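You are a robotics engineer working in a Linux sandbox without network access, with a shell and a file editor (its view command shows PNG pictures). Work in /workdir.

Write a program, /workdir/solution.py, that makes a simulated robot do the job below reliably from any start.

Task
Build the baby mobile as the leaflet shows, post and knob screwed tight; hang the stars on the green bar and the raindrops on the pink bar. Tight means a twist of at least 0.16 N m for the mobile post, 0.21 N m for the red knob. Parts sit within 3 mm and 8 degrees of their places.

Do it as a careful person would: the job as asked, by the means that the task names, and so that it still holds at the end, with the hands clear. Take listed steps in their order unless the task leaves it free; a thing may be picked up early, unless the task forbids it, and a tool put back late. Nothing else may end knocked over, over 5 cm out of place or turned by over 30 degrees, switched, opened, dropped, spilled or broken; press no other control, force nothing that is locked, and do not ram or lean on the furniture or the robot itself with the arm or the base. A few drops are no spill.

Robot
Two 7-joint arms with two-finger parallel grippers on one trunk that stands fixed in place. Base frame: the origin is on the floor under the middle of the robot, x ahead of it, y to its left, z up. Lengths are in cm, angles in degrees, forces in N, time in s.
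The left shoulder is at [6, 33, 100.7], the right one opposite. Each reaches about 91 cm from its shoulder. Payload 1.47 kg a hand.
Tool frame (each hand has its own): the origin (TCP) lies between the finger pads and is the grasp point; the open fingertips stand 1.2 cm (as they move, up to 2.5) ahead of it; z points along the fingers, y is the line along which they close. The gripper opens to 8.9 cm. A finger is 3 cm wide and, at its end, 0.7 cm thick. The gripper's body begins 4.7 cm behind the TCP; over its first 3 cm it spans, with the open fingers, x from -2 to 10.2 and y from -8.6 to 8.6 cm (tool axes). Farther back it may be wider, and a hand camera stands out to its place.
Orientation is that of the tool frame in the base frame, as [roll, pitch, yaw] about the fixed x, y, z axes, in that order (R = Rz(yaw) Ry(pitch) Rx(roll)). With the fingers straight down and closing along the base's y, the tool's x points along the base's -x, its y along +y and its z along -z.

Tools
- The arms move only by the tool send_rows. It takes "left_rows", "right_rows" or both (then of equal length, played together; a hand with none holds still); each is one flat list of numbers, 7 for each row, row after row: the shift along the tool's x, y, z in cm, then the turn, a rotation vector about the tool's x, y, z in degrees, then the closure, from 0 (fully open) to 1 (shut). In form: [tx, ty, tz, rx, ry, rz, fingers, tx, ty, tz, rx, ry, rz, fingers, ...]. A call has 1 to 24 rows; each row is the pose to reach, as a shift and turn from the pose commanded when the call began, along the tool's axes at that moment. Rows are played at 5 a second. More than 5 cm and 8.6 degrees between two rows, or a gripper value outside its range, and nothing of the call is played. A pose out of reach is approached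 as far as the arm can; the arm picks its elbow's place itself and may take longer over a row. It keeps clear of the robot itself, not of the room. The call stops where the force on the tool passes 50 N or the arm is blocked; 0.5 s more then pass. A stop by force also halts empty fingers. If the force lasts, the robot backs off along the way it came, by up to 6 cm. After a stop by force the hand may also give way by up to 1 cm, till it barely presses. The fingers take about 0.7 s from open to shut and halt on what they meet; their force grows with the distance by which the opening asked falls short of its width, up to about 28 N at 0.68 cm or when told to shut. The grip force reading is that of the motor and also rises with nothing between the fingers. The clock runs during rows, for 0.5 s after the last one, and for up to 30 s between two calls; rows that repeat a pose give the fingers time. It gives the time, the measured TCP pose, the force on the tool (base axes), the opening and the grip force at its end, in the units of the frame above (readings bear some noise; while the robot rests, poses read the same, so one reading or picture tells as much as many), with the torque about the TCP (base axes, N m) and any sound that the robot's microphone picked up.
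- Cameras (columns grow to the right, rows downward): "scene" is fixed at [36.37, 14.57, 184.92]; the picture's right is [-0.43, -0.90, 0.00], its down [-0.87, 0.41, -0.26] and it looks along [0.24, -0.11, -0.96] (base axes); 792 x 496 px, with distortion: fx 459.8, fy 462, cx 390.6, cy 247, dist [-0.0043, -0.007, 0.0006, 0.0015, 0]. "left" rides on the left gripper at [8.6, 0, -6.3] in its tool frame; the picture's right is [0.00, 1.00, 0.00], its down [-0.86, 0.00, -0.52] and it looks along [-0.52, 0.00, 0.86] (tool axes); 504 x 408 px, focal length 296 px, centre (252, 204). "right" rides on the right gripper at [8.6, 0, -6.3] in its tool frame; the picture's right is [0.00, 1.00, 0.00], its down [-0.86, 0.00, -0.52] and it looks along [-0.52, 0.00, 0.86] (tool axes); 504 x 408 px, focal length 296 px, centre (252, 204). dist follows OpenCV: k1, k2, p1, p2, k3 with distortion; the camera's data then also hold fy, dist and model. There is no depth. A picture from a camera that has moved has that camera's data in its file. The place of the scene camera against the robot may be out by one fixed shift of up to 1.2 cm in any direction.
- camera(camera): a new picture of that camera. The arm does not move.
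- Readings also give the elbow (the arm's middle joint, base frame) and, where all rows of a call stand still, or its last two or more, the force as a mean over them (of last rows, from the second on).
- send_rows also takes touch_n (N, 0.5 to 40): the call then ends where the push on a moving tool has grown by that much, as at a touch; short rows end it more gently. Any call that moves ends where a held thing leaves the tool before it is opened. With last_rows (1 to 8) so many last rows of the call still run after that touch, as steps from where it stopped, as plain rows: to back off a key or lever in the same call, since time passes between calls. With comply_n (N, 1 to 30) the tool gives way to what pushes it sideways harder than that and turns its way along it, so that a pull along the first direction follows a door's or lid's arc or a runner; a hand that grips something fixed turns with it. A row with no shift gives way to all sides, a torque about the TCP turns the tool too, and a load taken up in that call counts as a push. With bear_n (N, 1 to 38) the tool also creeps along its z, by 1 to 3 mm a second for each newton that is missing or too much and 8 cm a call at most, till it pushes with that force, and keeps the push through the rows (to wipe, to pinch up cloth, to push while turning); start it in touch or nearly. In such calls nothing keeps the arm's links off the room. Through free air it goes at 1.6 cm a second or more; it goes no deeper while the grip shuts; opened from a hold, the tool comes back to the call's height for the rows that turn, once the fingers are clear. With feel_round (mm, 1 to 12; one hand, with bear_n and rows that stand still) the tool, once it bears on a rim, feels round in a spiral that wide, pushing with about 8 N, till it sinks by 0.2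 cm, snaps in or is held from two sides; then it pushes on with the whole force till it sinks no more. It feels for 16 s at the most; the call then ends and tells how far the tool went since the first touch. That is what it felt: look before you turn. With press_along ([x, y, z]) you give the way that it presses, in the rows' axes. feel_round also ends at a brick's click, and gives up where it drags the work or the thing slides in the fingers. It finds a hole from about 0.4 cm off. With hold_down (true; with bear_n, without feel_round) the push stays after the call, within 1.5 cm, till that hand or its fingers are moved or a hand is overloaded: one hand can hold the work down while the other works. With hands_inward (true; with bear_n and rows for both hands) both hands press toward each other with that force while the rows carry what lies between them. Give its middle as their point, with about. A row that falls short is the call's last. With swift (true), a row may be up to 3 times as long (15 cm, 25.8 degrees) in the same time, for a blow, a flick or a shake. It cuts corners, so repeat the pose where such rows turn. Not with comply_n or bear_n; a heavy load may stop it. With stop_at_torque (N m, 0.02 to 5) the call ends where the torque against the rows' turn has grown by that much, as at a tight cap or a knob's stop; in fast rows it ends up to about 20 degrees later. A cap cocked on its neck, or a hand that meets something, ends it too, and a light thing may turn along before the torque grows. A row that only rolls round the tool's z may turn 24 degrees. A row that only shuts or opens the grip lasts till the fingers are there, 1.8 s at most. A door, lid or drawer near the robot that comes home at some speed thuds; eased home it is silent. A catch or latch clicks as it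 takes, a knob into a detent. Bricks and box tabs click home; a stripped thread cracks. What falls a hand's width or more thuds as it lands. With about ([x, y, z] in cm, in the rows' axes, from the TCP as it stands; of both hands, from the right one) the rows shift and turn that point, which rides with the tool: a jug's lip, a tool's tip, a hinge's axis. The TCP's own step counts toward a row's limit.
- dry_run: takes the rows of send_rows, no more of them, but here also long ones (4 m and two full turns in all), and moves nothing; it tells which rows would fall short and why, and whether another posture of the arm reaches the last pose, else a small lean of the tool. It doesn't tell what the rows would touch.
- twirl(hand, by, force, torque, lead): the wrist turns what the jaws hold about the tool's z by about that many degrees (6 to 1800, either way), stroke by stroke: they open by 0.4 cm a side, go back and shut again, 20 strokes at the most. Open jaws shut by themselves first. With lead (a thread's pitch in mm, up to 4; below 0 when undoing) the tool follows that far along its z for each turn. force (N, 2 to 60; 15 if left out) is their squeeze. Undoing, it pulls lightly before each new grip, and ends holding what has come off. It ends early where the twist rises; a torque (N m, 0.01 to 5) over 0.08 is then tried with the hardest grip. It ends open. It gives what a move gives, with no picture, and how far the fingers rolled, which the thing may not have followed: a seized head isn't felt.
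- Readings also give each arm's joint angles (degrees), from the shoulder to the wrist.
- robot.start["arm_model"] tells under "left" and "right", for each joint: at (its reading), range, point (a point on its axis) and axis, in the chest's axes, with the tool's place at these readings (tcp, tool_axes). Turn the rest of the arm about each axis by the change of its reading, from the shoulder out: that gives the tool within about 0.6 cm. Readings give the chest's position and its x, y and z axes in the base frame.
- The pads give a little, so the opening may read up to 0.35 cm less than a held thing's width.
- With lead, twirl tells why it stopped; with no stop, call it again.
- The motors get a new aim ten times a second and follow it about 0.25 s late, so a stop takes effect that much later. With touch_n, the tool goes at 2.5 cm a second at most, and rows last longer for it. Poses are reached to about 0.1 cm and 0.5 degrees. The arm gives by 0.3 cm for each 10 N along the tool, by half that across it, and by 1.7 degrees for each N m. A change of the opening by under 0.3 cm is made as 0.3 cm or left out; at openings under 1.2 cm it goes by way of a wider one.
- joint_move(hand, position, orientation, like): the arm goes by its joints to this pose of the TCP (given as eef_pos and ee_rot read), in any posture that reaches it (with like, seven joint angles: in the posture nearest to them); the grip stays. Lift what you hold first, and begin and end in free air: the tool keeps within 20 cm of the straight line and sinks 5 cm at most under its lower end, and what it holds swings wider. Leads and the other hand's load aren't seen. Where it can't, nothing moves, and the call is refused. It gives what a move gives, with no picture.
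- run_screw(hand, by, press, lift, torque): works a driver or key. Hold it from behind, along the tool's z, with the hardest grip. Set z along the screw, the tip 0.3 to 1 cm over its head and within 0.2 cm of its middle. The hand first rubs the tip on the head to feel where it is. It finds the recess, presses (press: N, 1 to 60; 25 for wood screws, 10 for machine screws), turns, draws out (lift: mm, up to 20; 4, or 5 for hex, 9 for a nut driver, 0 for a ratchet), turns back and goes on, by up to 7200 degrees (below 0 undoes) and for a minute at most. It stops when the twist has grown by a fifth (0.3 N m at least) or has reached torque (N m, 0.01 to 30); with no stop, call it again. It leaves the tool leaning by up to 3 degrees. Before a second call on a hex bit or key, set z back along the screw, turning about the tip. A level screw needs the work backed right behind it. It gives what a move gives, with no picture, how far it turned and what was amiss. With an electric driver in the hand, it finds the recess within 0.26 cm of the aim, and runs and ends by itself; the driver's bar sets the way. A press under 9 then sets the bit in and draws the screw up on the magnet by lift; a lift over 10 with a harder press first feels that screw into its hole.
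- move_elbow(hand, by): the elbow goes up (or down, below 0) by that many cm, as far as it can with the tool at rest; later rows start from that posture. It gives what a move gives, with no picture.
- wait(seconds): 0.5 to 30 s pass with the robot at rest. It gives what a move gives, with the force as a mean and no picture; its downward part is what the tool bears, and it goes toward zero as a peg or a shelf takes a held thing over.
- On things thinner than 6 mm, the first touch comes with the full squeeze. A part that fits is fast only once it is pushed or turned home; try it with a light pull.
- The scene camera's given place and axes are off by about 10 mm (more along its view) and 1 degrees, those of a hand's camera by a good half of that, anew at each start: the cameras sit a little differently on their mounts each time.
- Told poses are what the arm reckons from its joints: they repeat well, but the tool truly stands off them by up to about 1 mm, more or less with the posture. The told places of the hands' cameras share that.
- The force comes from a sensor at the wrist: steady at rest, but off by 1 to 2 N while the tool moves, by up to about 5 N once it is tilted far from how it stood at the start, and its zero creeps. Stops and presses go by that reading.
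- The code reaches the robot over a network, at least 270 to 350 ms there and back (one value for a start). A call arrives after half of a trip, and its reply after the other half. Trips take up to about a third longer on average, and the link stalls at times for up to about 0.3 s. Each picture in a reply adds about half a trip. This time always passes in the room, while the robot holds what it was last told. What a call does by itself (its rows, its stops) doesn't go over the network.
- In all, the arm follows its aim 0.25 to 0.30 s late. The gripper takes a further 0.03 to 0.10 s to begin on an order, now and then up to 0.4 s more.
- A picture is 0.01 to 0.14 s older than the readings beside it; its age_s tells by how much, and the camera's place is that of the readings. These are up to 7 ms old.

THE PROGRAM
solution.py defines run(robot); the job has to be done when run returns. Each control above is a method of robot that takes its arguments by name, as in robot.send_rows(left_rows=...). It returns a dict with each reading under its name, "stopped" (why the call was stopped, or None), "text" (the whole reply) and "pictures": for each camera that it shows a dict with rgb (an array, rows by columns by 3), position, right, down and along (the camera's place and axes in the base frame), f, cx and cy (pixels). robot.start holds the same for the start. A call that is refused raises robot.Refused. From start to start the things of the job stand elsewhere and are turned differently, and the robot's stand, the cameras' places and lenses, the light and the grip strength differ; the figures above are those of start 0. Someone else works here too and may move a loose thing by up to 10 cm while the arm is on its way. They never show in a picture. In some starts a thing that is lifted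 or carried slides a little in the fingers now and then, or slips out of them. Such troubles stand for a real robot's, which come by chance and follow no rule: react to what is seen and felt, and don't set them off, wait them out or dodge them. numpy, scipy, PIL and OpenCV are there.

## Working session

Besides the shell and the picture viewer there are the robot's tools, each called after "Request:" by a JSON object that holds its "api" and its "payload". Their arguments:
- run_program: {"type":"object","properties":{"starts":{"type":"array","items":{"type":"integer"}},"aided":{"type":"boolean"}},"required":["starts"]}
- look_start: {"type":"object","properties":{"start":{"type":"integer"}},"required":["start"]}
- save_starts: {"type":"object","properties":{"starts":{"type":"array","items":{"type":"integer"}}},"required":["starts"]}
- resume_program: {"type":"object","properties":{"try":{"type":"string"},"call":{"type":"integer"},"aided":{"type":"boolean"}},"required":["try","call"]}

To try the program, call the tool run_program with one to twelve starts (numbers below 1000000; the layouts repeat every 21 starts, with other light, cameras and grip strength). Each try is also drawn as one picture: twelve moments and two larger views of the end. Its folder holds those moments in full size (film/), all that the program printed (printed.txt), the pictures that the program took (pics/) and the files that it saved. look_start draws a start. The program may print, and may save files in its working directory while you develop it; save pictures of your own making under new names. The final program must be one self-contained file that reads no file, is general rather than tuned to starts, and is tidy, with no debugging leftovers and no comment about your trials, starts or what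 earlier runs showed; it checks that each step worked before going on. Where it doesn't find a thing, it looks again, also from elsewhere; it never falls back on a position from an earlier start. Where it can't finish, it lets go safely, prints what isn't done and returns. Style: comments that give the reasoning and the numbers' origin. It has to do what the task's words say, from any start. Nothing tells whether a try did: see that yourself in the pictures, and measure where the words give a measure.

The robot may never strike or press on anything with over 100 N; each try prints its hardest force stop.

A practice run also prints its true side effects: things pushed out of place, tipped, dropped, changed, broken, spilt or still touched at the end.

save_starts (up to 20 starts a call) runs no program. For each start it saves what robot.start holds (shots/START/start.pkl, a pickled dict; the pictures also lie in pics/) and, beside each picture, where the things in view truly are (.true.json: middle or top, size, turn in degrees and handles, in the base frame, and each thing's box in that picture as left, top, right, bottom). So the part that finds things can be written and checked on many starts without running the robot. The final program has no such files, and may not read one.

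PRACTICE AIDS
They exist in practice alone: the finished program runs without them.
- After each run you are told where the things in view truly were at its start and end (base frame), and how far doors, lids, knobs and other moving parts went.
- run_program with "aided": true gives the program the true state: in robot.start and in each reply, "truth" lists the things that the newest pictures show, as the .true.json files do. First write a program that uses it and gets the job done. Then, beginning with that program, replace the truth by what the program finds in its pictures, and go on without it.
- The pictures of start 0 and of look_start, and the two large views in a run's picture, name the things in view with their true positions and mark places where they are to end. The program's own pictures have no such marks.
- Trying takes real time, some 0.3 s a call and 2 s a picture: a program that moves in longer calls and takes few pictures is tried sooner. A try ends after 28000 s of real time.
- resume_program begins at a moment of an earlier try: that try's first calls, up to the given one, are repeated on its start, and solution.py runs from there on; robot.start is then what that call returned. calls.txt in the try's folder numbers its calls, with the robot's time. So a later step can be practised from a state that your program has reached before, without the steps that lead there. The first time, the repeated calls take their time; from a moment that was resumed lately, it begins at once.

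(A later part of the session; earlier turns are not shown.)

```bash
cd /workdir && cat m/5_handle.py
```

```text
# ---------------------------------------------------------------- taking and putting down

BACK = 5.0      # the straight way of the empty hand to and from a part
LIFT = 5.0 * Z  # the straight way of a part from and to the table
NEAR = 61.0     # within this distance of its shoulder a hand works upright over the mobile
FLOOR = 0.24    # the least height of the fingers over the table

# A place for a part in the mobile's frame, the way to it from free air, and its price.
Goal = namedtuple('Goal', 'seat entry price')
# What a part is fetched for: by which arms, to which goals, and a choice of the holds that suit.
Errand = namedtuple('Errand', 'arms goals suitable', defaults=((), lambda holds: holds))


def usable(arm, room, pose, entry, holds, enough=np.inf):
    """The holds that work for a part at this pose, with what they cost there.

    The hand has to fit round the part, come and go along its own axis, and take the part along
    the entry. The cheapest holds are checked first, until there are enough.
    """
    tools = pose @ holds.poses
    prices = np.full(holds.count, np.inf)
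    for width in np.unique(holds.widths):
        balls = np.vstack([hand_balls(width), hand_balls(width + SPARE)])
        same = np.flatnonzero(holds.widths == width)
        lowest = (tools[same, 2, :3] @ balls[:, :3].T - balls[:, 3]).min(1) + tools[same, 2, 3]
        prices[same[lowest > TABLE + FLOOR]] = 0
    prices[tools[:, 2, 2] > 0.42] = np.inf  # the wrist would hang down to the table
    for stations in (tools, tools @ shift(-BACK * Z), shift(entry) @ tools):
        left = prices < np.inf
        prices[left] = np.maximum(prices[left], arm.strain(stations[left]) if left.any() else 0)
    # Fingers that point upward, or a camera below them, lose the table as a plain background.
    holds = holds.dearer(prices + 2 * ramp(tools[:, 2, 0], -0.2, -0.8) + 4 * ramp(tools[:, 2, 2], 0, 1))
    prices = np.full(holds.count, np.inf)
    for first in range(0, holds.count, 200):
        batch = holds.where(slice(first, first + 200))
        tools = pose @ batch.poses
        gaps = np.min([room.gap(*arm.chain.links(arm.chain.solve(each)[0])) - spare for each, spare
                       in ((tools, 1.5), (tools @ shift(-BACK * Z), 0.5), (shift(entry) @ tools, 0.5))], 0)
        for width in np.unique(batch.widths):
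            same = batch.widths == width
            for share in (0, 0.5, 1):
                empty, loaded = tools[same] @ shift(-share * BACK * Z), shift(share * entry) @ tools[same]
                gaps[same] = np.min([gaps[same], room.hand_gap(empty, width + SPARE, False),
                                     room.hand_gap(loaded, width, False)], 0)
        prices[first:first + 200] = np.where(gaps > 0.35, 2.5 * ramp(gaps, 2, 0.35) ** 2, np.inf)
        if np.isfinite(prices).sum() >= enough:
            break
    return holds.dearer(prices)


def on_axis(holds):
    """The holds from above whose TCP is on the part's axis, as nearly as a real grip gets."""
    return holds.where((holds.poses[:, 2, 2] < -0.99) & (norm(place(holds.poses)[:, :2]) < 0.55))


def by_end(holds):
    """The holds near a bar's +x end that come from its underside, slanting toward its middle."""
    along = holds.poses[:, :3, 2]
    tips = place(holds.poses) + fingertip(2.4) * along
    return holds.where((tips[:, 0] > 6.9) & (along[:, 0] < -0.45) & (along[:, 2] > 0.45))


def on_end(pose, angle=68):
    """A lying bar's pose with its +x end raised by that angle, about the bead at its other end."""
    return pose @ swing(np.eye(4), -13.1 * X, -angle * Y)


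def laying_arc(pose, hold):
    """The tool's way from a bar that stands on its end, till the bar lies and the tool is upright."""
    start = on_end(pose) @ hold
    upright = unit(np.cross(Z, start[:3, 2])) * angle_between(start[:3, 2], -Z)
    pads = [place(on_end(pose, angle) @ shift((8.3, 0, -0.3))) for angle in range(68, 3, -4)]
    return np.array([shift(point - pads[0]) @ swing(start, pads[0], min(k / 13, 1) * upright)
                     for k, point in enumerate(pads)])


def cheapest(options):
    """The option whose last item, a Holds, has the lowest price; None if all are empty."""
    return min((option for option in options if option[-1].count),
               key=lambda option: option[-1].prices[0], default=None)


class Handling(Bench):
    """Gets parts into a hand in the way that their next step needs."""

    def builder(self):
        """The arm that stacks and screws: the one on the side where those parts lie."""
        parts = [b.middle for b in (self.post, self.drum, self.green, self.pink, self.knob)]
        return self.nearest_arm(np.mean(parts, 0))

    def user(self, part):
        return self.nearest_arm(part.middle) if part.shape in (STAR, RAINDROP) else self.builder

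    def way_out(self, body):
        """How a loose part leaves its place: up, or off the peg that it hangs on."""
        if body.pose[2, 3] < TABLE + 15:
            return LIFT * (body is not self.mobile)
        if body.shape in (STAR, RAINDROP):
            return 4 * unit((place(body.pose) - place(self.mobile.pose)) * (X + Y))
        return (TABLE + 28 - body.pose[2, 3]) * Z

    def ways_to_take(self, arm, body, room, holds):
        """Those of the holds that work where the body lies; if it is in a hand, the one it has."""
        if not body.holder:
            return usable(arm, room, body.pose, self.way_out(body), holds)
        own = Holds(inverse(body.pose)[None], np.array([arm.gap]), np.zeros(1))
        return own.where(np.array([body.holder is arm]))

    def plan(self, body, errand, room, base=None):
        """The cheapest (arm, goal, holds) that gets the body to a goal in one go, or None.

        base: the frame that the goals are given in, if it is not the mobile as it stands.
        """
        pose, suitable, options = self.mobile.pose if base is None else base, errand.suitable, []
        for arm in errand.arms:
            holds = suitable(self.ways_to_take(arm, body, room, suitable(holds_of(body.shape))))
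            options += [(arm, goal, usable(arm, room, pose @ goal.seat, pose[:3, :3] @ goal.entry,
                                           holds.dearer(goal.price), 60)) for goal in errand.goals]
        return cheapest(options)

    def fetch(self, body, errand):
        """Gets the body into a hand that can take it to a goal; returns that arm and goal."""
        for _ in range(12):
            if not body.holder and not body.sure:
                self.find(body)
            firm = not body.holder or body.sure and self.check_grip(body.holder, body.holder.look())
            plan = firm and self.plan(body, errand, Room(self.others(body)))
            if not plan:
                self.move_aside(body, errand)
            elif body.holder:
                return plan[:2]
            else:
                self.take(plan[0], body, plan[2])
        raise Trouble(f'there is no way to hold the {body.name}')

    def take(self, arm, body, wanted):
        """Looks from afar and from near, grips the body by one of the holds, and lifts it."""
        holds, views = wanted, []
        for back in (14, BACK, BACK, BACK, BACK):
            station = body.pose @ holds.poses[:1] @ shift(-back * Z)
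            if back > BACK and (arm.strain(station) > 3 or Room(self.others()).hand_gap(station, OPEN) < 2):
                continue
            arm.fingers(holds.widths[0] + SPARE)
            self.go(arm, station[0])
            views = views[-1:] + [arm.look()]
            self.sight(body, views)
            self.refresh(views[-1], body)
            holds = self.ways_to_take(arm, body, Room(self.others(body)), wanted)
            if not holds.count:
                raise Trouble(f'the {body.name} cannot be taken as planned')
            steps = inverse(arm.pose) @ body.pose @ holds.poses @ shift(-BACK * Z)
            astray = norm(place(steps)) / 1.5 + norm(rotation_vector(steps)) / 12
            best = (holds.prices + 0.3 * astray).argmin()
            holds = holds.where([best])
            if astray[best] < 1.5:
                break
        else:
            raise Trouble(f'the {body.name} does not stay put')
        grasp, width, way_out = body.pose @ holds.poses[0], holds.widths[0], self.way_out(body)
        arm.fingers(width + SPARE)
        arm.line(grasp @ shift(-(BACK - 1) * Z))
        arm.approach(grasp)
        if not arm.grip(width):
            body.sure = False
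            arm.missed.append(grasp)
            raise Trouble(f'the fingers did not get the {body.name}')
        # The pads centre the part and square it up; along them it stays where it lay.
        short = inverse(arm.pose) @ grasp
        body.pose = shift(place(short) * (X + Z)) @ turn(rotation_vector(short) * Y) @ inverse(holds.poses[0])
        body.holder, arm.held = arm, body
        result, = fit([body], [GRIPPED], [arm.look()], self.others())
        arm.first_seen = result.body.pose if result.support > CLOSE else body.pose
        arm.gripped = body.pose = body.pose if alike(body.pose, arm.first_seen, 0.4, 4) else arm.first_seen
        arm.line(shift(way_out) @ arm.pose, 1.5)

    def check_grip(self, arm, view):
        """Measures how the part sits between the pads, since it may have slid or swung.

        One view from so near is off by up to 2 mm, but always alike: only the change since the
        first view of this grip counts.
        """
        body, others = arm.held, self.others()
        result, = fit([body.at(arm.first_seen)], [GRIPPED], [view], others)
        for steps, doubt in ((range(-1, 2), 0.8), (range(-4, 5), 0.65)):
            if result.support < doubt:
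                swings = [0] if body.shape is KNOB else steps  # a near ball does not show its swing
                poses = [shift((x, 0, z)) @ swing(body.pose, 2 * Z, 18 * k * Y)
                         for x, z, k in itertools.product(steps, (0, 1), swings)]
                if body.shape in (STAR, RAINDROP):  # the ring can also roll between the pads
                    poses += [*body.pose @ turns(Z, range(-36, 37, 6))]
                best = max((fit([body.at(pose)], [GRIPPED], [view], others)[0] for pose in poses),
                           key=lambda each: each.worth)
                result = best if best.worth > 1.2 * result.worth else result
        if not self.believe(body, result):
            return False
        # A shift along the line of sight hardly shows, and the fit wanders by 5 mm that way.
        sight, change = unit(place(body.pose) - place(view.camera.told)), place(body.pose - arm.first_seen)
        still = alike(shift(-0.85 * sight * (sight @ change)) @ body.pose, arm.first_seen, 0.14, 2.6)
        body.pose = arm.gripped if still else body.pose @ inverse(arm.first_seen) @ arm.gripped
        return True

    def release(self, arm):
        """Lets go and backs off; returns a view of what was let go."""
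        arm.unload()
        arm.let_go(BACK)
        return arm.look()

    def free_places(self, body, user, room, site):
        """(price, pose) of places on the table that suit the user's arm, cheapest first."""
        here = carry(body.holder.pose, body.middle[None])[0] if body.holder else body.middle
        spots = grid(100, 2.5) + TABLE * Z
        spots = spots[self.off_table(spots) < -3]
        prices = (0.3 * np.maximum(np.abs(level_distance(spots, user.chain.shoulder) - 52) - 7, 0)
                  + 0.02 * level_distance(spots, here)
                  + 4 * ramp(level_distance(spots, site), 26, 10)    # the hand needs room there
                  + 2 * ramp(self.off_table(spots), -10, -3))         # it may be nudged, or roll
        spots, prices = spots[prices < prices.min() + 8], prices[prices < prices.min() + 8]
        core, found = 0.6 * body.shape.corners + 0.4 * body.shape.centre, []
        for number, rest in enumerate(body.shape.rests):
            for yaw in turns(Z, range(0, 360, 30)):
                poses = shift(spots) @ yaw @ rest
                gaps = room.body_gap(poses, body.shape, False)
                total = prices + 4 * number + 3 * ramp(gaps, 4, 1.5)
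                good = np.flatnonzero((gaps > 1.5) & (self.off_table(carry(poses, core)).max(1) < -1))
                good = good[np.argsort(total[good])]
                good = good[np.sort(thin(spots[good], 7))[:8]]
                found += zip(total[good], poses[good])
        return sorted(found, key=lambda each: each[0])

    def ways_to_put(self, body, ways, room, places, over=0):
        """(arm, pose, holds) for the first 30 places that one of the ways reaches, cheapest first."""
        options = (cheapest((arm, twin, usable(arm, room, shift(over * Z) @ twin, LIFT, holds.dearer(price), 60))
                            for arm, holds in ways.items() for twin in body.shape.rolled(pose))
                   for price, pose in places)
        return sorted(itertools.islice(filter(None, options), 30), key=lambda option: option[2].prices[0])

    def move_aside(self, body, errand, coming=()):
        """Puts the body where the errand can be done from, or else at least somewhere better.

        coming: bodies that stand for room that will be needed later; the last is the mobile.
        """
        room, later = Room(self.others(body)), Room([*self.others(body), *coming])
        ways = {arm: self.ways_to_take(arm, body, room, holds_of(body.shape)) for arm in self.arms}
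        if not any(holds.count for holds in ways.values()):
            return self.free(body)
        site = place((self.mobile, *coming)[-1].pose)
        user = min(errand.arms, key=lambda arm: level_distance(arm.chain.shoulder, site))
        places = self.free_places(body, user, later, site)
        options = self.ways_to_put(body, ways, room, places)
        if body.holder and not options:
            # Anywhere will do; if the part has slid, the fingertips may meet the table before it.
            anywhere = self.free_places(body, body.holder, later, site)
            options = (self.ways_to_put(body, ways, room, anywhere)
                       or self.ways_to_put(body, ways, room, anywhere, 1.2))
        if not options:
            if body.holder:
                raise Trouble(f'there is no place for the {body.name}')
            return self.free(body)

        def serves(pose, errand=errand, base=None):
            there = Body(body.name, body.shape, pose)
            return self.plan(there, errand, later, base) if errand.goals else self.handy(there, errand.arms, later)

        choice = next((option for option in options if serves(option[1])), None)
        if not choice:  # it takes two moves, and the first has to lead on to a place that serves
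            good = itertools.islice(filter(serves, (pose for _, pose in places[:48:5])), 4)
            onward = Errand(self.arms, [Goal(pose, LIFT, 0) for pose in good])
            choice = next((option for option in options if serves(option[1], onward, np.eye(4))), options[0])
        arm, pose, holds = choice
        if not body.holder:
            self.take(arm, body, holds)
        self.set_down(arm, pose)

    def handy(self, body, arms, room):
        """Whether one of the arms can take the body without much strain."""
        holds = holds_of(body.shape)
        return any((usable(arm, room, body.pose, LIFT, holds, 1).prices < 6).any() for arm in arms)

    def set_down(self, arm, pose):
        body = arm.held
        self.go(arm, shift(LIFT) @ pose @ inverse(body.pose))
        view = arm.look()
        self.check_grip(arm, view)
        self.refresh(view)
        if Room(self.others()).body_gap(pose[None], body.shape, False) < 0.7:
            raise Trouble(f'the place for the {body.name} is taken')
        goal = pose @ inverse(body.pose)
        if not (arm.feel(shift(1.0 * Z) @ goal, 0.4, 6) or arm.feel(shift(-2.5 * Z) @ goal, 0.12)):
            raise Trouble(f'the {body.name} did not meet the table')
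        view = self.release(arm)
        body.pose = pose
        self.sight(body, [view])

    def turn_over(self, bar):
        """Rights a bar that lies upside down, which no grip on the table can do by itself.

        Held by one end, it is stood on its other end, a little past upright. Then the hand comes
        down in an arc, and the bar swings between the pads till it lies on its proper side.
        """
        arm, room, goals = self.builder, Room(self.others(bar)), []
        usual = frame(Z - X, -Z, (10, 0, -2))  # a hold at 45 degrees, the camera away from the table
        for price, pose in self.free_places(bar, arm, room, place(self.mobile.pose)):
            arc = laying_arc(pose, usual)
            if pose[2, 2] > 0.9 and room.hand_gap(arc, 2.4 + SPARE, False).min() > 1:
                goals.append(Goal(inverse(self.mobile.pose) @ on_end(pose), LIFT, price + arm.strain(arc).max()))
        goals = sorted((goal for goal in goals if goal.price < np.inf), key=lambda goal: goal.price)[:12]
        if not goals:
            raise Trouble(f'there is no room to turn the {bar.name} over')
        pose = on_end(self.mobile.pose @ self.fetch(bar, Errand([arm], goals, by_end))[1].seat, -68)
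        arc = laying_arc(pose, inverse(bar.pose))
        self.go(arm, shift(LIFT) @ arc[0])
        arm.feel(shift(-Z) @ arc[0], 0.3)
        if not arm.send(arc[1:], touch_n=20):
            arm.feel(shift(-2.5 * Z) @ arc[-1], 0.15, 6)
        view = self.release(arm)
        bar.pose = pose
        self.sight(bar, [view])

    def free(self, body):
        """Helps a part that no hand can take: by a push, or by taking a neighbour away."""
        room, shoulder = Room(self.others(body)), self.nearest_arm(body.middle).chain.shoulder
        offsets = []
        for offset in carry(turns(Z, range(0, 360, 20)), np.outer((2.5, 5), X)).reshape(-1, 3):
            poses = shift(np.linspace(0 * offset, offset, 6)) @ body.pose
            gaps = np.minimum(room.body_gap(poses, body.shape, False), 2.5)  # room for a finger
            there = body.at(poses[-1])
            before, after = (max(level_distance(b.middle, shoulder), NEAR) for b in (body, there))
            if (gaps.min() > min(gaps[0], 1) - 0.2
                    and self.off_table(there.middle) < max(self.off_table(body.middle), -2)):
                gain = before - after + gaps[-1] - gaps[0] + 6 * self.handy(there, self.arms, room)
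                offsets += [(gain, offset)] if gain > 1.5 else []
        for _, offset in sorted(offsets, key=lambda each: -each[0]):
            ways = [way for arm in self.arms for way in self.ways_to_push(arm, body, offset, room)]
            if ways:
                return self.push(body, *min(ways, key=lambda way: way[0])[1:])
        own = Room([body])
        near = [b for b in self.others(body, self.leaflet, self.mobile)
                if own.body_gap(b.pose[None], b.shape, False)[0] < Room.FAR
                and self.handy(b, self.arms, Room(self.others(b)))]
        if not near:
            raise Trouble(f'the {body.name} is out of reach')
        neighbour = min(near, key=lambda b: level_distance(b.middle, shoulder))
        lane = shift(np.outer((0, 5, 10), unit((shoulder - body.middle) * (X + Y)))) @ body.pose
        return self.clear_away(neighbour, [body.at(pose) for pose in lane], self.mobile.pose)

    def ways_to_push(self, arm, body, offset, room):
        """(price, arm, start, end) for the shut fingers to push the body by that offset."""
        own, tips, way = Room([body]), hand_balls(0), unit(offset)
        out, across = unit((body.middle - arm.chain.shoulder) * (X + Y)), np.cross(Z, way)
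        breadth = np.ptp(carry(body.pose, body.shape.skin) @ across)
        leans = [toward(heading(out) + aside) * np.tan(np.radians(tilt))
                 for tilt in (20, 32, 43) for aside in (0, -45, 45)]
        for share, lean, roll in itertools.product(
                (0, -0.3, 0.3) if breadth > 12 else (0,), [0, *leans], range(0, 360, 90)):
            tool = frame(lean - Z, way) @ turn(roll * Z)
            height = TABLE + 0.4 - (carry(tool, tips[:, :3])[:, 2] - tips[:, 3]).min()
            aim = (body.middle + share * breadth * across - fingertip(0) * tool[:3, 2]) * (X + Y) + height * Z
            poses = shift(aim - np.outer(np.arange(body.shape.radius + 6, 0, -0.4), way)) @ tool
            free = np.minimum.accumulate(own.hand_gap(poses, 0, False)) > 1.0
            if free[0] and not free[-1]:
                start = poses[free.sum() - 1]
                path = shift([LIFT, *np.linspace(0 * way, offset + way, 5)]) @ start
                price = arm.strain(path).max() + 2 * abs(share)
                if price < np.inf and min(room.hand_gap(path, 0, False).min(),
                                          room.gap(*arm.chain.links(arm.chain.solve(path)[0])).min() - 1) > 0.5:
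                    yield price, arm, start, path[-1]

    def push(self, body, arm, start, end):
        arm.fingers(0)
        self.go(arm, shift(LIFT) @ start)
        was = body.middle
        self.sight(body, [arm.look()])
        if level_distance(was, body.middle) < 0.7:
            arm.approach(start)
            arm.feel(end, 0.4, 8)
            way = place(arm.pose) - place(start)
            body.pose, body.sure = shift(0.8 * way * (X + Y)) @ body.pose, False
            arm.line(shift(-0.8 * unit(way)) @ arm.pose)
            arm.line(shift(LIFT) @ arm.pose)

    def clear_away(self, part, lane, site):
        """Takes a part out of a lane of bodies, and away from the mobile that will stand at the site."""
        if not part.sure:
            self.find(part)
        self.move_aside(part, Errand([self.user(part)]), [*lane, Body('mobile', ENVELOPE, site)])
```

```bash
cd /workdir && sed -n 1,270p m/6_job.py
```

```text
# ---------------------------------------------------------------- building the mobile

# Each part's height over its seat when its hole first meets the stud below it.
MEETS = {POST: 1.3, DRUM: 5.8, GREEN: 2.8, PINK: 2.0, KNOB: 1.2}
PITCH = 0.125  # of both threads, as for M8
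STIFF = 0.09   # a twist that tells of the seat; a running thread takes about 0.03 N m
ATTEMPTS = 10


def top_hold(shape):
    """The TCP's height on the axis of a screw, and the screw's width there."""
    holds = on_axis(holds_of(shape)).dearer(0)
    return holds.poses[0, 2, 3], holds.widths[0]


class Job(Handling):
    """The leaflet's steps. Each can be begun again from whatever a failed attempt has left."""

    def add_to_mobile(self, part, seat, colour=None):
        self.mobile.shape = self.mobile.shape.plus(part.shape, seat, colour)
        self.bodies.remove(part)

    def remove_from_mobile(self, part):
        hung, self.hung = self.hung, {}
        self.mobile.shape = Shape('wood', [p for p in self.mobile.shape.pieces if p.colour != 'mask'])
        self.bodies += hung
        part.pose, part.sure = self.mobile.pose @ hung.pop(part), False
        for other, seat in hung.items():
            self.book(other, seat)

    def place_foot(self):
        """Slides the foot by its stud to where the builder can work upright over the mobile."""
        foot, shoulder = self.mobile, self.builder.chain.shoulder
        for _ in range(12):
            if not foot.sure:
                self.find(foot)
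            here = place(foot.pose)
            if level_distance(here, shoulder) < NEAR + 2:
                return
            sites = grid(100, 1) + TABLE * Z
            sites = sites[(level_distance(sites, shoulder) < NEAR) & (self.off_table(sites) < -7.5)]
            lanes, parts = np.linspace(here + 0 * sites, sites, 15)[..., :2], self.others(foot)
            gaps = np.array([cKDTree(carry(b.pose, b.shape.skin)[:, :2]).query(lanes)[0] for b in parts]) - 7.55
            # A part that lies close by the foot now is no hindrance if the foot leaves it behind.
            blocks = gaps.min(1) < np.minimum(0.8, gaps[:, 0] - 0.1)
            best = (level_distance(sites, here) / 5 + 4 * blocks.sum(0)
                    + (ramp(gaps[:, -1], 6, 0) * ~blocks).sum(0)).argmin()
            lane = shift(np.linspace(0 * here, sites[best] - here, 5)) @ foot.pose
            if blocks[:, best].any():
                self.clear_away(parts[blocks[:, best].argmax()], [foot.at(pose) for pose in lane], lane[-1])
            else:
                self.slide_foot(lane)
        raise Trouble('the foot stays out of reach')

    def make_room(self):
        """Moves the parts that the growing mobile would shut off."""
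        for part in self.others(self.leaflet, self.mobile, self.post):
            for arms in [[self.user(part)]] + 4 * [self.arms]:  # if need be, it is handed on later
                room = Room(self.others(part) + [Body('mobile', ENVELOPE, self.mobile.pose)])
                if self.handy(part, arms, room):
                    break
                self.clear_away(part, [], self.mobile.pose)

    def slide_foot(self, lane):
        foot, room, options = self.mobile, Room(self.others(self.mobile)), []
        for arm in self.arms:
            holds = holds_of(FOOT)
            for pose in lane[::2]:
                holds = usable(arm, room, pose, 0 * Z, holds)
            options.append((arm, holds))
        if not cheapest(options):
            raise Trouble('no hand reaches the stud of the foot')
        arm, holds = cheapest(options)
        self.take(arm, foot, holds)
        way = (place(lane[-1]) - place(arm.pose @ foot.pose)) * (X + Y)
        if norm(way - place(lane[-1]) + place(lane[0])) < 1:  # else it was moved, and the lane is void
            arm.feel(shift(way) @ arm.pose, 0.5, 12)
        self.sight(foot, [self.release(arm)])

    def sight_mobile(self, views):
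        """Measures the mobile; it is sought round its place if it is not there."""
        mobile, hiding = self.mobile, self.hiding(self.mobile)
        result, = fit([mobile], [STANDING], views, hiding)
        if result.support < CLOSE:
            self.believe(mobile, self.sought(mobile, views[-1:], hiding, mobile.middle))
            raise Trouble('the mobile is not where it was')
        # A lean of the fit comes from the camera's error; the top, which is nearest, is what counts.
        top = mobile.shape.corners[:, 2].max() * Z
        mobile.pose = frame(Z, result.body.pose[:3, 0], carry(result.body.pose, top[None])[0] - top)

    def bring(self, arm, goal):
        """Takes the held part to its way in, and measures both it and the mobile from there.

        The part hides its own place, so the hand looks from a little to each side. The post, wood
        like the foot, only stands out against the table.
        """
        self.mobile.pose[2, 3] = TABLE
        entry = self.mobile.pose[:3, :3] @ goal.entry
        station = shift(entry) @ self.mobile.pose @ goal.seat @ inverse(arm.held.pose)
        side = unit(np.cross(entry, place(station @ arm.camera.told) - place(station @ arm.held.pose)))
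        room, views = Room(self.others()), []
        for sign in (1, -1):
            peeks = shift(np.outer((11, 8) * (arm.held is self.post) + (3.5, 2, 0), sign * side)) @ station
            free = (arm.strain(peeks) < 6) & (arm.clearance(room, peeks, arm.chain.solve(peeks)[0]) > 1)
            self.go(arm, peeks[free.argmax() if free.any() else -1])
            views.append(arm.look())
        if not self.check_grip(arm, views[-1]):
            raise Trouble(f'the {arm.held.name} sits oddly in the fingers')
        self.sight_mobile(views)

    def over_seat(self, part, seat, height, offset=(0, 0, 0)):
        """The tool pose that holds the part at that height over its seat, off by (x, y, twist)."""
        x, y, twist = offset
        return shift((x, y, height)) @ self.mobile.pose @ seat @ turn(twist * Z) @ inverse(part.pose)

    def height_over(self, part, seat):
        pose = part.holder.pose @ part.pose if part.holder else part.pose
        return pose[2, 3] - (self.mobile.pose @ seat)[2, 3]

    def lower(self, arm, part, seat, home=0.3):
        """Lowers the part over the stud or the post till it rests less than home over its seat.

        The mobile tips at about 2 N sideways, so a part that misses the stud is lifted and tried
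        again beside that spot. Once round the stud, it is rubbed into its 0.5 mm of play.
        """
        self.mobile.pose[2, 3] = TABLE
        meets, offset = MEETS[part.shape], np.zeros(3)
        arm.settle(self.over_seat(part, seat, meets + 0.8))
        idle, height, tries, rubs = arm.force, meets, 0, 0
        while tries < 36 and rubs < 10:
            if height > meets - 0.25:
                # A sunflower's seeds cover a disc evenly; a thread is caught from 0.8 mm off.
                offset = 0.07 * tries ** 0.5 * toward(137.5 * tries)
                if tries:
                    arm.settle(self.over_seat(part, seat, meets + 0.3, offset))
                caught = arm.feel(self.over_seat(part, seat, meets - 0.4, offset), 0.07, 2.5)
                tries += 1
            else:
                self.rub(arm, part, seat, offset, rubs)
                offset = offset + 0.05 * (arm.force - idle) * (X + Y)  # the post pushes it to the middle
                caught, rubs = False, rubs + 1
            if not caught and not arm.feel(self.over_seat(part, seat, -0.6, offset), 0.12, 2.5):
                arm.line(self.over_seat(part, seat, meets, offset), 1.5)
                raise Trouble(f'the {part.name} met nothing')
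            height = self.height_over(part, seat)
            if height > meets + 0.15:  # it has slid down between the pads
                part.pose = shift((meets - height) * arm.pose[2, :3]) @ part.pose
            # Below the last edge, a part is only held askew and settles once it is let go.
            if height < home or rubs > 2 and height < 0.5:
                return
        arm.line(self.over_seat(part, seat, meets + 1, offset), 0.5)
        part.sure = False  # it may be held the wrong way round, so it is to be put down and taken anew
        raise Trouble(f'the {part.name} catches on the post')

    def rub(self, arm, part, seat, offset, number):
        """Spirals out and in again with a little twist, under a push that no bar swings from."""
        height, reach = self.height_over(part, seat), (0.3, 0.2, 0.4)[number % 3]
        spiral = [reach * np.sin(k * np.pi / 24) ** 0.7 * toward(35 * k + 100 * number)
                  + 1.5 * np.sin(k * np.pi / 4) * Z for k in range(1, 24)] + [0 * Z]
        arm.send([self.over_seat(part, seat, height, offset + each) for each in spiral],
                 bear_n=2.5, press_along=(-arm.pose[2, :3]).tolist())
        arm.line(shift(0.12 * Z) @ arm.pose)

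    def misfit(self, part, seat, views, slack):
        """The part's pose in its seat's frame as the views show it, or None if it is not there.

        Mobile and part are fitted in the same views, so the camera's error drops out.
        """
        mobile, others = self.mobile, self.others(self.mobile, part)
        whole = Body('mobile', mobile.shape.plus(part.shape, seat, 'mask'), mobile.pose)
        pose = fit([whole], [STANDING], views, others)[0].body.pose
        result, = fit([part.at(pose @ seat)], [slack], views, others + [mobile.at(pose)])
        return inverse(pose @ seat) @ result.body.pose if result.support > CLOSE else None

    def on_seat(self, part, seat, views):
        """The post centres a part, so only its height and its lean can be wrong."""
        error = self.misfit(part, seat, views, (0.03, 0.03, 1, 3, 3, 3))
        return error is not None and abs(error[2, 3]) < 0.4 and angle_between(error[:3, 2], Z) < 4

    def on_post(self, part, height):
        """Whether a loose part is round the mobile's axis, at most that high over its seat."""
        return (not part.holder and level_distance(place(part.pose), place(self.mobile.pose)) < 0.6
                and abs(self.height_over(part, PLACES[part.shape][0])) < height)

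    def locate_both(self, part):
        for body in (self.mobile, part):
            if not body.sure and not body.holder:
                self.find(body)

    def stack(self, part):
        """Puts the drum or a bar over the post."""
        self.locate_both(part)
        seat, entry = PLACES[part.shape][0], (MEETS[part.shape] + 1.5) * Z
        if self.on_post(part, 0.4) and (part is self.drum or part.pose[2, 2] > 0):
            views = self.inspect(part.middle)  # it has fallen into its place
        else:
            if part is not self.drum and part.pose[2, 2] * (-1 if part.holder else 1) < -0.4:
                self.turn_over(part)
            spins = turns(Z, (0, 180) if part is self.pink else range(0, 360, 30))
            goals = [Goal(seat @ spin, entry, (part is self.green) * self.crowding(spin)) for spin in spins]
            arm, goal = self.fetch(part, Errand([self.builder], goals))
            self.bring(arm, goal)
            self.lower(arm, part, goal.seat)
            views = [self.release(arm)]
        if part is self.green:  # from now on the green bar gives the mobile its heading
            self.mobile.pose = frame(Z, part.pose[:3, 0], place(self.mobile.pose))
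        if not self.on_seat(part, seat, views):
            part.sure = False
            raise Trouble(f'the {part.name} is not on its seat')
        self.add_to_mobile(part, seat)

    def crowding(self, spin):
        """A price for pegs that would stand out over the parts that are stacked next."""
        pegs = carry(self.mobile.pose @ spin, 13.8 * np.array([X, Y, -X, -Y]))
        return sum(3 * ramp(level_distance(pegs, body.middle).min(), 12, 4)
                   for body in (self.pink, self.knob) if body.pose is not None)

    # ------------------------------------------------------------ the two screws

    def screw(self, part, torque):
        self.locate_both(part)
        if not (self.on_post(part, MEETS[part.shape] - 0.35) and part.pose[2, 2] > 0.99):
            self.start_thread(part)
        self.tighten(part, torque)
        self.add_to_mobile(part, PLACES[part.shape][0])

    def start_thread(self, part):
        """Sets the post or the knob on its stud and turns it till the thread has taken it."""
        seat, meets = PLACES[part.shape][0], MEETS[part.shape]
        goals = [Goal(seat @ spin, (meets + 1.5) * Z, 0) for spin in SPINS[::3]]
        arm, goal = self.fetch(part, Errand([self.builder], goals, on_axis))
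        # The part is round, so the wrist may begin far back and have a long stroke before it.
        roll = -arm.outward * arm.chain.solve(self.over_seat(part, goal.seat, 0)[None])[0][0, 6]
        goal = goal._replace(seat=goal.seat @ turn((roll + 100) * Z))
        self.bring(arm, goal)
        self.lower(arm, part, goal.seat, meets - 0.4)
        stroke = [swing(arm.pose, place(self.mobile.pose), -angle * Z) for angle in range(8, 161, 8)]
        arm.send(stroke, bear_n=5, press_along=(-arm.pose[2, :3]).tolist())
        if not -0.2 < self.height_over(part, seat) < meets - 0.35:
            raise Trouble(f'the thread did not take the {part.name}')
        arm.unload()
        arm.let_go(2.5)

    def hover(self, point, width):
        """Opens the builder's fingers over a point; views from opposite sides cancel each other's error."""
        arm = self.builder
        arm.fingers(width + SPARE)
        self.go(arm, arm.upright(point + 3.5 * Z, 40))
        views = [arm.look()]
        arm.roll_to(arm.pose @ turn(-180 * Z), -180)
        return views + [arm.look()]

    def tighten(self, part, torque):
        """Turns a screw, stroke by stroke, till the wrist has felt more than that twist."""
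        arm, seat = self.builder, PLACES[part.shape][0]
        over, width = top_hold(part.shape)
        views = self.hover(place(part.pose) + over * Z, width)
        if not self.believe(part, fit([part], [UPRIGHT], views, self.hiding(part))[0]):
            part.sure = self.mobile.sure = False
            raise Trouble(f'the {part.name} is not where it was')
        self.mobile.pose[:2, 3] = carry(part.pose, over * Z[None])[0, :2]
        height, rolled, twists = max(self.height_over(part, seat), 0), 0, []
        for _ in range(16):
            start = arm.upright(place(self.mobile.pose @ seat) + (over + height) * Z, -140)
            if rolled:
                arm.roll_to(start, -rolled)
            else:
                arm.approach(start)
```

```bash
cd /workdir && sed -n 271,520p m/6_job.py; cat m/9_dev.py
```

```text
            # A push keeps the foot from turning, but uses up some of the pads' hold; if the twist
            # falls short, more push and less are tried by turns.
            rolled, twist = self.stroke(part, (5, 8, 3)[len(twists) % 3], torque + 0.07)
            height = max(height - PITCH * rolled / 360, 0)
            twists += [twist] if twist > STIFF else []
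            # The reading is good to 0.02 N m. A weak grip may not give all of the margin aimed at.
            if max(twists, default=0) > torque + (0.07 if len(twists) < 3 else 0.03):
                break
        else:
            raise Trouble(f'the {part.name} does not get tight')
        arm.let_go(BACK)
        views = self.hover(place(self.mobile.pose @ seat) + over * Z, width)
        if part is self.knob:  # the bars may have turned along
            self.believe(self.mobile, self.turned(self.mobile.pose, views, self.others(self.mobile)))
        if not self.on_seat(part, seat, views):
            raise Trouble(f'the {part.name} is tight but not on its seat')

    def stroke(self, part, push, enough):
        """Grips a screw, turns it and lets go; returns the angle and the highest twist read.

        The pads slip at about 0.3 N m and would then roll the mobile sideways. So the hand turns
        fast only while the thread runs freely; else by steps of 4 degrees, each adding 0.06 N m.
        """
        arm, width = self.builder, top_hold(part.shape)[1]
        idle, weight, top = arm.torque[2], arm.force[2], arm.pose[2, 3]
        rolled, twists, steps = 0, [0], 4
        held = arm.grip(width)
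        while held and rolled < (290 if steps else 230) and max(twists) < enough:
            before = arm.pose
            if steps:
                stopped = arm.send(before @ turns(Z, (2, 4)), bear_n=push)
                twists.append(arm.torque[2] - idle)
            else:
                stopped = arm.send(before @ turns(Z, (15, 30, 45, 60)), bear_n=push, stop_at_torque=STIFF)
            steps = 4 if stopped or arm.torque[2] - idle > STIFF else max(steps - 1, 0)
            rolled += rotation_vector(inverse(before) @ arm.pose)[2]
            held = arm.gap > width - 0.5
            # Slipping pads also sink, and must not come to rub on the bar under the knob.
            if np.greater(twists, STIFF).sum() > 8 or top - arm.pose[2, 3] > 0.45:
                break
        if not held:
            part.sure = self.mobile.sure = False
            raise Trouble(f'the {part.name} is not between the fingers')
        # The arm has given 0.03 cm for each newton, and would lurch if let go under that load.
        arm.send([arm.pose @ shift(-0.03 * (arm.force[2] - weight) * Z)])
        arm.fingers(width + SPARE)
        return rolled, max(twists)

    # ------------------------------------------------------------ the ornaments

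    def turn_mobile(self, angle):
        """Turns the whole mobile clockwise, so that neither thread comes loose.

        It goes in portions, since after half a turn the two ends of a bar could not be told apart.
        """
        for _ in range(6):
            if angle < 10:
                return
            before = self.mobile.pose
            self.turn_by_knob(angle / np.ceil(angle / 151))
            angle += rotation_vector(inverse(before) @ self.mobile.pose)[2]
        raise Trouble('the mobile does not turn')

    def turn_by_knob(self, angle):
        arm, (over, width) = self.builder, top_hold(KNOB)
        top = PLACES[KNOB][0] @ shift(over * Z)
        self.sight_mobile(self.hover(place(self.mobile.pose @ top), width))
        start = arm.upright(place(self.mobile.pose @ top), -angle / 2)
        arm.roll_to(shift(3.5 * Z) @ start, 140 - angle / 2)
        arm.approach(start)
        if not arm.grip(width):
            self.mobile.sure = False
            raise Trouble('the fingers did not get the knob')
        # The foot would drag with as much twist as the pads hold, so it is lifted just clear.
        arm.line(shift(0.6 * Z) @ start, 0.15)
        # It starts and stops gently, so that the ornaments do not swing.
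        ease = (1 - np.cos(np.linspace(0, np.pi, 25)[1:])) / 2
        arm.send(arm.pose @ turns(Z, angle * ease))
        arm.feel(start @ turn(angle * Z) @ shift(0.1 * Z), 0.1, 5)
        arm.let_go(BACK)
        # The pads may have slipped, so it has turned by anything up to that angle.
        views = [arm.look()]
        self.believe(self.mobile, self.turned(self.mobile.pose @ turn(-angle / 2 * Z), views,
                                              self.others(self.mobile)))
        self.sight_mobile(views)

    def pegs(self, shape, angle=0):
        """The goals for an ornament, priced for the mobile turned by that angle.

        The ring goes over a free peg's end bead, centred on the peg.
        """
        pose = self.mobile.pose @ turn(-angle * Z)
        return [Goal(shift(PLAY * Z) @ seat, 4.5 * seat[:3, 2],
                     0.5 * self.hazard(place(pose @ seat @ shift(4.5 * Z))))
                for seat in self.free_seats(shape)]

    def choose_ornament(self, loose):
        """The one to hang next, and by how much to turn the mobile for it; None if no turn helps."""
        options = []
        for angle, part in itertools.product(range(0, 271, 30), loose):
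            mobile = self.mobile.at(self.mobile.pose @ turn(-angle * Z))
            errand = Errand(self.arms, self.pegs(part.shape, angle))
            plan = self.plan(part, errand, Room(self.others(part, self.mobile) + [mobile]), mobile.pose)
            if plan:
                options.append((plan[2].prices[0] + 2.5 * (angle > 0) + angle / 200, part, angle))
        return min(options, key=lambda option: option[0], default=(0, loose[0], None))[1:]

    def prepare(self, loose):
        """Turns the mobile, and if need be moves an ornament, so that one can be hung; returns it."""
        for _ in range(6):
            part, angle = self.choose_ornament(loose)
            if angle == 0 or angle and not part.holder:
                self.turn_mobile(angle)
                return part
            if part.holder:
                self.move_aside(part, Errand([part.holder]))
                continue
            if not self.handy(part, self.arms, Room(self.others(part))):
                # Midway between two bars, a hand has the most room to get at it.
                self.turn_mobile((45 - heading(carry(inverse(self.mobile.pose), part.middle[None])[0])) % 90)
            self.clear_away(part, [], self.mobile.pose)
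        raise Trouble(f'there is no way to hang the {part.name}')

    def hang(self, shape):
        """Hangs one more ornament of this kind on its bar."""
        loose = [body for body in self.bodies if body.shape is shape]
        loose = [body for body in loose if body.holder] or loose
        for part in loose:
            self.locate_both(part)
        for part, goal in itertools.product(loose, self.pegs(shape)):
            seat = shift(-PLAY * Z) @ goal.seat
            if not part.holder and norm(place(part.pose) - place(self.mobile.pose @ seat)) < 1:
                if self.hangs(part, seat, self.inspect(part.middle)):  # it has fallen into its place
                    return self.book(part, seat)
        part = self.prepare(loose)
        arm, goal = self.fetch(part, Errand(self.arms, self.pegs(shape)))
        self.bring(arm, goal)
        seat, home = shift(-PLAY * Z) @ goal.seat, self.over_seat(part, goal.seat, 0)
        outside = shift(self.mobile.pose[:3, :3] @ goal.entry) @ home
        arm.settle(outside)
        if arm.feel(home, 0.2, 2):
            arm.line(outside, 1)
            raise Trouble(f'the {part.name} met the end of its peg')
        self.sight_mobile([arm.look()])
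        arm.settle(self.over_seat(part, seat, 0.1))
        # The view along the peg is a poor judge of depth, so a doubt is settled from above.
        if not (self.hangs(part, seat, [self.release(arm)]) or self.hangs(part, seat, self.inspect(part.middle))):
            part.sure = False
            raise Trouble(f'the {part.name} does not hang in its place')
        self.book(part, seat)

    def hangs(self, part, seat, views):
        """Whether it hangs near the middle of the free peg; gravity sees to the rest."""
        error = self.misfit(part, seat, views, (0.5, 0.5, 0.3, 8, 8, 8))
        return error is not None and norm(error[:2, 3]) < 0.5 and abs(error[2, 3]) < 0.3

    def book(self, part, seat):
        # It may swing, so it is no guide to the mobile's pose; it only hides and hinders.
        self.hung[part] = seat
        self.add_to_mobile(part, seat, 'mask')

    def review(self):
        """Checks with the hands clear that nothing has been knocked off its peg meanwhile."""
        for arm in self.arms:
            self.park(arm)
        view = self.scene()
        for part, seat in list(self.hung.items()):
            pose = self.mobile.pose @ seat
            if view.sample(tint(part.shape.colour, view.rgb), carry(pose, part.shape.skin)).mean() > 0.3:
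                continue
            self.remove_from_mobile(part)
            if self.hangs(part, seat, self.inspect(place(pose))):
                self.book(part, seat)
        while len(self.hung) < 4:
            self.hang(next(body.shape for body in self.bodies if body.shape in (STAR, RAINDROP)))
        for arm in self.arms:
            self.park(arm)

    # ------------------------------------------------------------ when an attempt fails

    def attempt(self, step, *arguments):
        """Tries a step till it works; False if it never does."""
        for number in range(ATTEMPTS):
            if number % 3 == 2:  # what keeps failing may rest on a wrong belief
                for body in self.others():
                    body.sure = False
            try:
                step(*arguments)
                return True
            except (Trouble, self.robot.Refused) as trouble:
                print(f'Trying again, since {trouble}.')
            for arm in self.arms:
                with contextlib.suppress(Trouble, self.robot.Refused):
                    self.withdraw(arm)
        return False

    def withdraw(self, arm):
        """Gets a hand away from whatever it was at."""
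        if arm.held is self.mobile:
            arm.unload()
        if arm.pose[2, 3] > TABLE + 33 or arm.parked:  # well over the finished mobile
            return
        if not arm.held and arm.closure == 1:
            arm.fingers(arm.gap + SPARE)
        ways = [straight(arm.pose, shift(BACK * way) @ arm.pose, 1.0) for way in (Z, -arm.pose[:3, 2])]
        room = Room(self.others())
        best = max(ways[:1] if arm.held else ways, key=lambda poses: arm.leeway(room, poses).mean())
        arm.feel(best[-1], 0.5, 6)

    def give_up(self):
        """Puts down what is held and takes the hands away."""
        def clear():
            for arm in self.arms:
                if arm.held:
                    self.move_aside(arm.held, Errand([arm]))
            for arm in self.arms:
                self.park(arm)

        self.attempt(clear)


def run(robot):
    job = Job(robot)
    steps = [('looking round', job.survey), ('finding the parts', job.find_rest),
             ('placing the foot', job.place_foot), ('making room', job.make_room),
             ('screwing the post tight', job.screw, job.post, 0.16),
             ('stacking the drum', job.stack, job.drum),
             ('stacking the green bar', job.stack, job.green),
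             ('stacking the pink bar', job.stack, job.pink),
             ('screwing the knob tight', job.screw, job.knob, 0.21),
             ('hanging the first star', job.hang, STAR), ('hanging the second star', job.hang, STAR),
             ('hanging the first raindrop', job.hang, RAINDROP),
             ('hanging the second raindrop', job.hang, RAINDROP), ('the last check', job.review)]
    for number, (name, *step) in enumerate(steps):
        if not job.attempt(*step):
            job.give_up()
            print('Not done:', ', '.join(name for name, *_ in steps[number:]) + '.')
            return
        print(f'Done: {name}.')


# ================================================================ DEVELOPMENT HOOKS
import pickle as _pk, os as _os, time as _time, traceback as _tb, json as _json, inspect as _insp
np.set_printoptions(precision=2, suppress=True, linewidth=200)
_S = dict(n=0, t=0.0, truth={}, job=None, depth=0)
_CFG = _json.load(open('/workdir/w/cfg.json'))
import builtins as _bi
def print(*a, **k):
    with open('log.txt', 'a') as f: _bi.print(*a, file=f)
def _log(*a): print(f"[{_S['n']} {_S['t']:.0f}s]", *a)
class _Robot:
    def __init__(s, r):
        s._r, s.start, s.Refused = r, r.start, r.Refused; s._note(r.start)
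    def _note(s, rep):
        _S['t'] = rep.get('t', _S['t']) or _S['t']; _S['last'] = rep
        if rep.get('truth'): _S['truth'] = rep['truth']
    def __getattr__(s, name):
        f = getattr(s._r, name)
        def g(**k):
            _S['n'] += 1
            try: rep = f(**k)
            except s.Refused as e:
                _log('REFUSED', name, str(e)[:200]); raise
            s._note(rep)
            snd = [l for l in rep.get('text', '').split('\n') if 'sound' in l.lower() or 'heard' in l.lower()]
            if snd: _log('   SOUND', snd)
            odd = [l for l in rep.get('text', '').split('\n') if l and not l.startswith(('t:', 'left_', 'right_', 'chest', 'left joints', 'right joints', 'stopped', 'truth', 'heard')) and name not in ('camera', 'move_elbow')]
            if odd: _log('   TEXT', name, str(odd)[:400])
            return rep
        return g
def _p(pose):
    r = Rotation.from_matrix(pose[:3, :3]).as_euler('xyz', degrees=True)
    return f"{place(pose)} {np.round(r, 1)}"
def _truth(body):
    key = {'foot': 'foot', 'green bar': 'green', 'pink bar': 'pink'}.get(body.name, body.name)
    T = [t for t in (_S['truth'] or []) if key in t['name']]
    if not T or body.pose is None: return ''
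    pose = body.holder.pose @ body.pose if body.holder else body.pose
    c = carry(pose, (FOOT if key == 'foot' else body.shape).centre[None])[0]
    t = min(T, key=lambda t: norm(np.array(t['centre']) - c))
    return f"err {c - np.array(t['centre'])} tyaw {t['yaw']} ttilt {t.get('tilt')}"
def _wrap(cls, name, before=None, after=None):
    f = getattr(cls, name)
    def g(self, *a, **k):
        if before: before(self, *a, **k)
        t0 = _time.process_time()
        r = f(self, *a, **k)
        if after: after(self, r, *a, **k)
        if _time.process_time() - t0 > 8 and name in ('plan', 'route', 'sought', 'choose_ornament', 'check_grip'): _log('   slow', name, round(_time.process_time() - t0))
        return r
    setattr(cls, name, g)
def _nm(a): return ' '.join(x.name if isinstance(x, Body) else x.side if isinstance(x, Arm) else f'{x:.2f}' if isinstance(x, (int, float)) else '' for x in a)
def _bel(self, r, body, result, sure=True):
    if result is None: _log('  believe', body.name, 'None')
    elif sure or not r or _CFG.get('verbose'): _log('  believe', body.name, r, f'sup {result.support:.2f} n {result.good:.0f}', _p(result.body.pose), 'held' if body.holder else '', _truth(result.body))
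_wrap(Bench, 'believe', after=_bel)
for _n in 'find take clear_away move_aside set_down turn_over push slide_foot bring lower start_thread tighten turn_by_knob withdraw give_up'.split():
    _wrap(Job, _n, before=lambda self, *a, _n=_n, **k: _log(_n, _nm(a)))
_wrap(Job, 'sight_mobile', after=lambda self, r, v: _log('  mobile', _p(self.mobile.pose), _truth(self.mobile)))
_wrap(Job, 'misfit', after=lambda self, r, part, seat, *a: _log('  misfit', part.name, None if r is None else _p(r), _truth(part.at(self.mobile.pose @ seat))))
_wrap(Job, 'choose_ornament', after=lambda self, r, *a: _log('  choose', r[0].name, r[0].middle, r[1]))
_wrap(Job, 'fetch', after=lambda self, r, body, e: _log('  fetched', r[0].side, 'goal tool', _p(self.over_seat(body, r[1].seat, 0)), 'in hand', _p(body.pose)))
for _n in ('plan', 'sought'): _wrap(Job, _n)
_wrap(Job, 'check_grip', after=lambda self, r, arm, v: _log('  in hand', _p(arm.held.pose), 'first', _p(arm.first_seen), _truth(arm.held)))
cv2.setNumThreads(1)
_wrap(Arm, 'route', after=lambda self, r, goal, *a: r is None and _log('  no route', _p(goal)))
_wrap(Arm, 'grip', after=lambda self, r, w: _log('  grip', self.side, r, f'{self.gap:.2f}/{w}', _S['last'].get(self.side + '_finger_force'), _p(self.pose), 'F', self.force))
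def _snd(self, r, poses, **o):
    if r or 'bear_n' in o:
        h = ''
        if self.held and self.held.shape in PLACES: h = f"h={_S['job'].height_over(self.held, PLACES[self.held.shape][0]):.2f}"
        _log('  send', {k: v for k, v in o.items() if k != 'press_along'}, (r or '')[:50], _p(self.pose), 'F', self.force, 'T', self.torque, h)
_wrap(Arm, 'send', after=_snd)
def _look(self, v):
    if _CFG.get('views'): _dump((v, [b.at(b.pose) for b in _S['job'].bodies if b.pose is not None]), f"view_{_S['n']}.pkl")
_wrap(Arm, 'look', after=_look)
def _named():
    return {k: v for k, v in globals().items() if isinstance(v, (Shape, type)) and getattr(v, '__module__', None) in (Shape.__module__, None) or isinstance(v, Shape)}
class _P(_pk.Pickler):
    def persistent_id(s, o):
        if isinstance(o, _Robot): return 'ROBOT'
        if any(o is f for f in FINGERS): return 'F%d' % [o is f for f in FINGERS].index(True)
        return s.names.get(id(o))
def _dump(o, name):
    with open(name, 'wb') as f:
        p = _P(f); p.names = {id(v): k for k, v in _named().items()}; p.dump(o)
def _load(name, robot=None):
    class U(_pk.Unpickler):
        def persistent_load(s, k): return robot if k == 'ROBOT' else FINGERS[int(k[1])] if k in ('F0', 'F1') else globals()[k]
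    return U(open(name, 'rb')).load()
_attempt = Job.attempt
def _att(self, step, *a):
    _S['job'] = self; _S['step'] = _S.get('step', -1) + 1
    if _S['step'] < _S.get('from', 0): return True
    if _S['step'] > _CFG.get('until', 99): raise SystemExit
    def logged(*a):
        _dump((self, _S['step']), f"state_{_S['n']}.pkl"); _log('=== STEP', _S['step'], step.__name__, _nm(a))
        try: return step(*a)
        except Trouble as e: _log('TROUBLE', e, '<', ' < '.join(f.name for f in _tb.extract_tb(e.__traceback__)[::-1] if f.name not in ('g', 'logged'))); raise
    return _attempt(self, logged, *a)
Job.attempt = _att
_run, _Job = run, Job
def run(robot):
    global Job
    robot = _Robot(robot)
    if _CFG.get('resume') and robot.start.get('t', 0) > 1:
        import glob as _g
        best = None
        for f in _CFG['resume']:
            job, step = _load(f, robot)
            d = sum(norm(place(a.pose) - robot.start[a.side + '_eef_pos']) for a in job.arms)
            if best is None or d < best[0]: best = d, job, step, f
        _, job, _S['from'], f = best
        _S['n'] = int(f.split('_')[-1][:-4]); print('resumed', f, best[0])
        for a, b in zip(job.arms, job.arms[::-1]): a.read(robot.start); a.chain.neighbour = b.chain.shoulder
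        if _CFG.get('exp'):
            _S['job'] = job
            try: exec(open(_CFG['exp']).read(), dict(globals(), job=job, robot=robot))
            except Exception: print(_tb.format_exc())
            return
        class Job(_Job):
            def __new__(cls, r):
                globals()['Job'] = _Job
                return job
    try: _run(robot)
    except SystemExit: pass
    except Exception: print(_tb.format_exc()); _bi.print(_tb.format_exc()[-600:])
    _log('END cpu', round(_time.process_time()))
```

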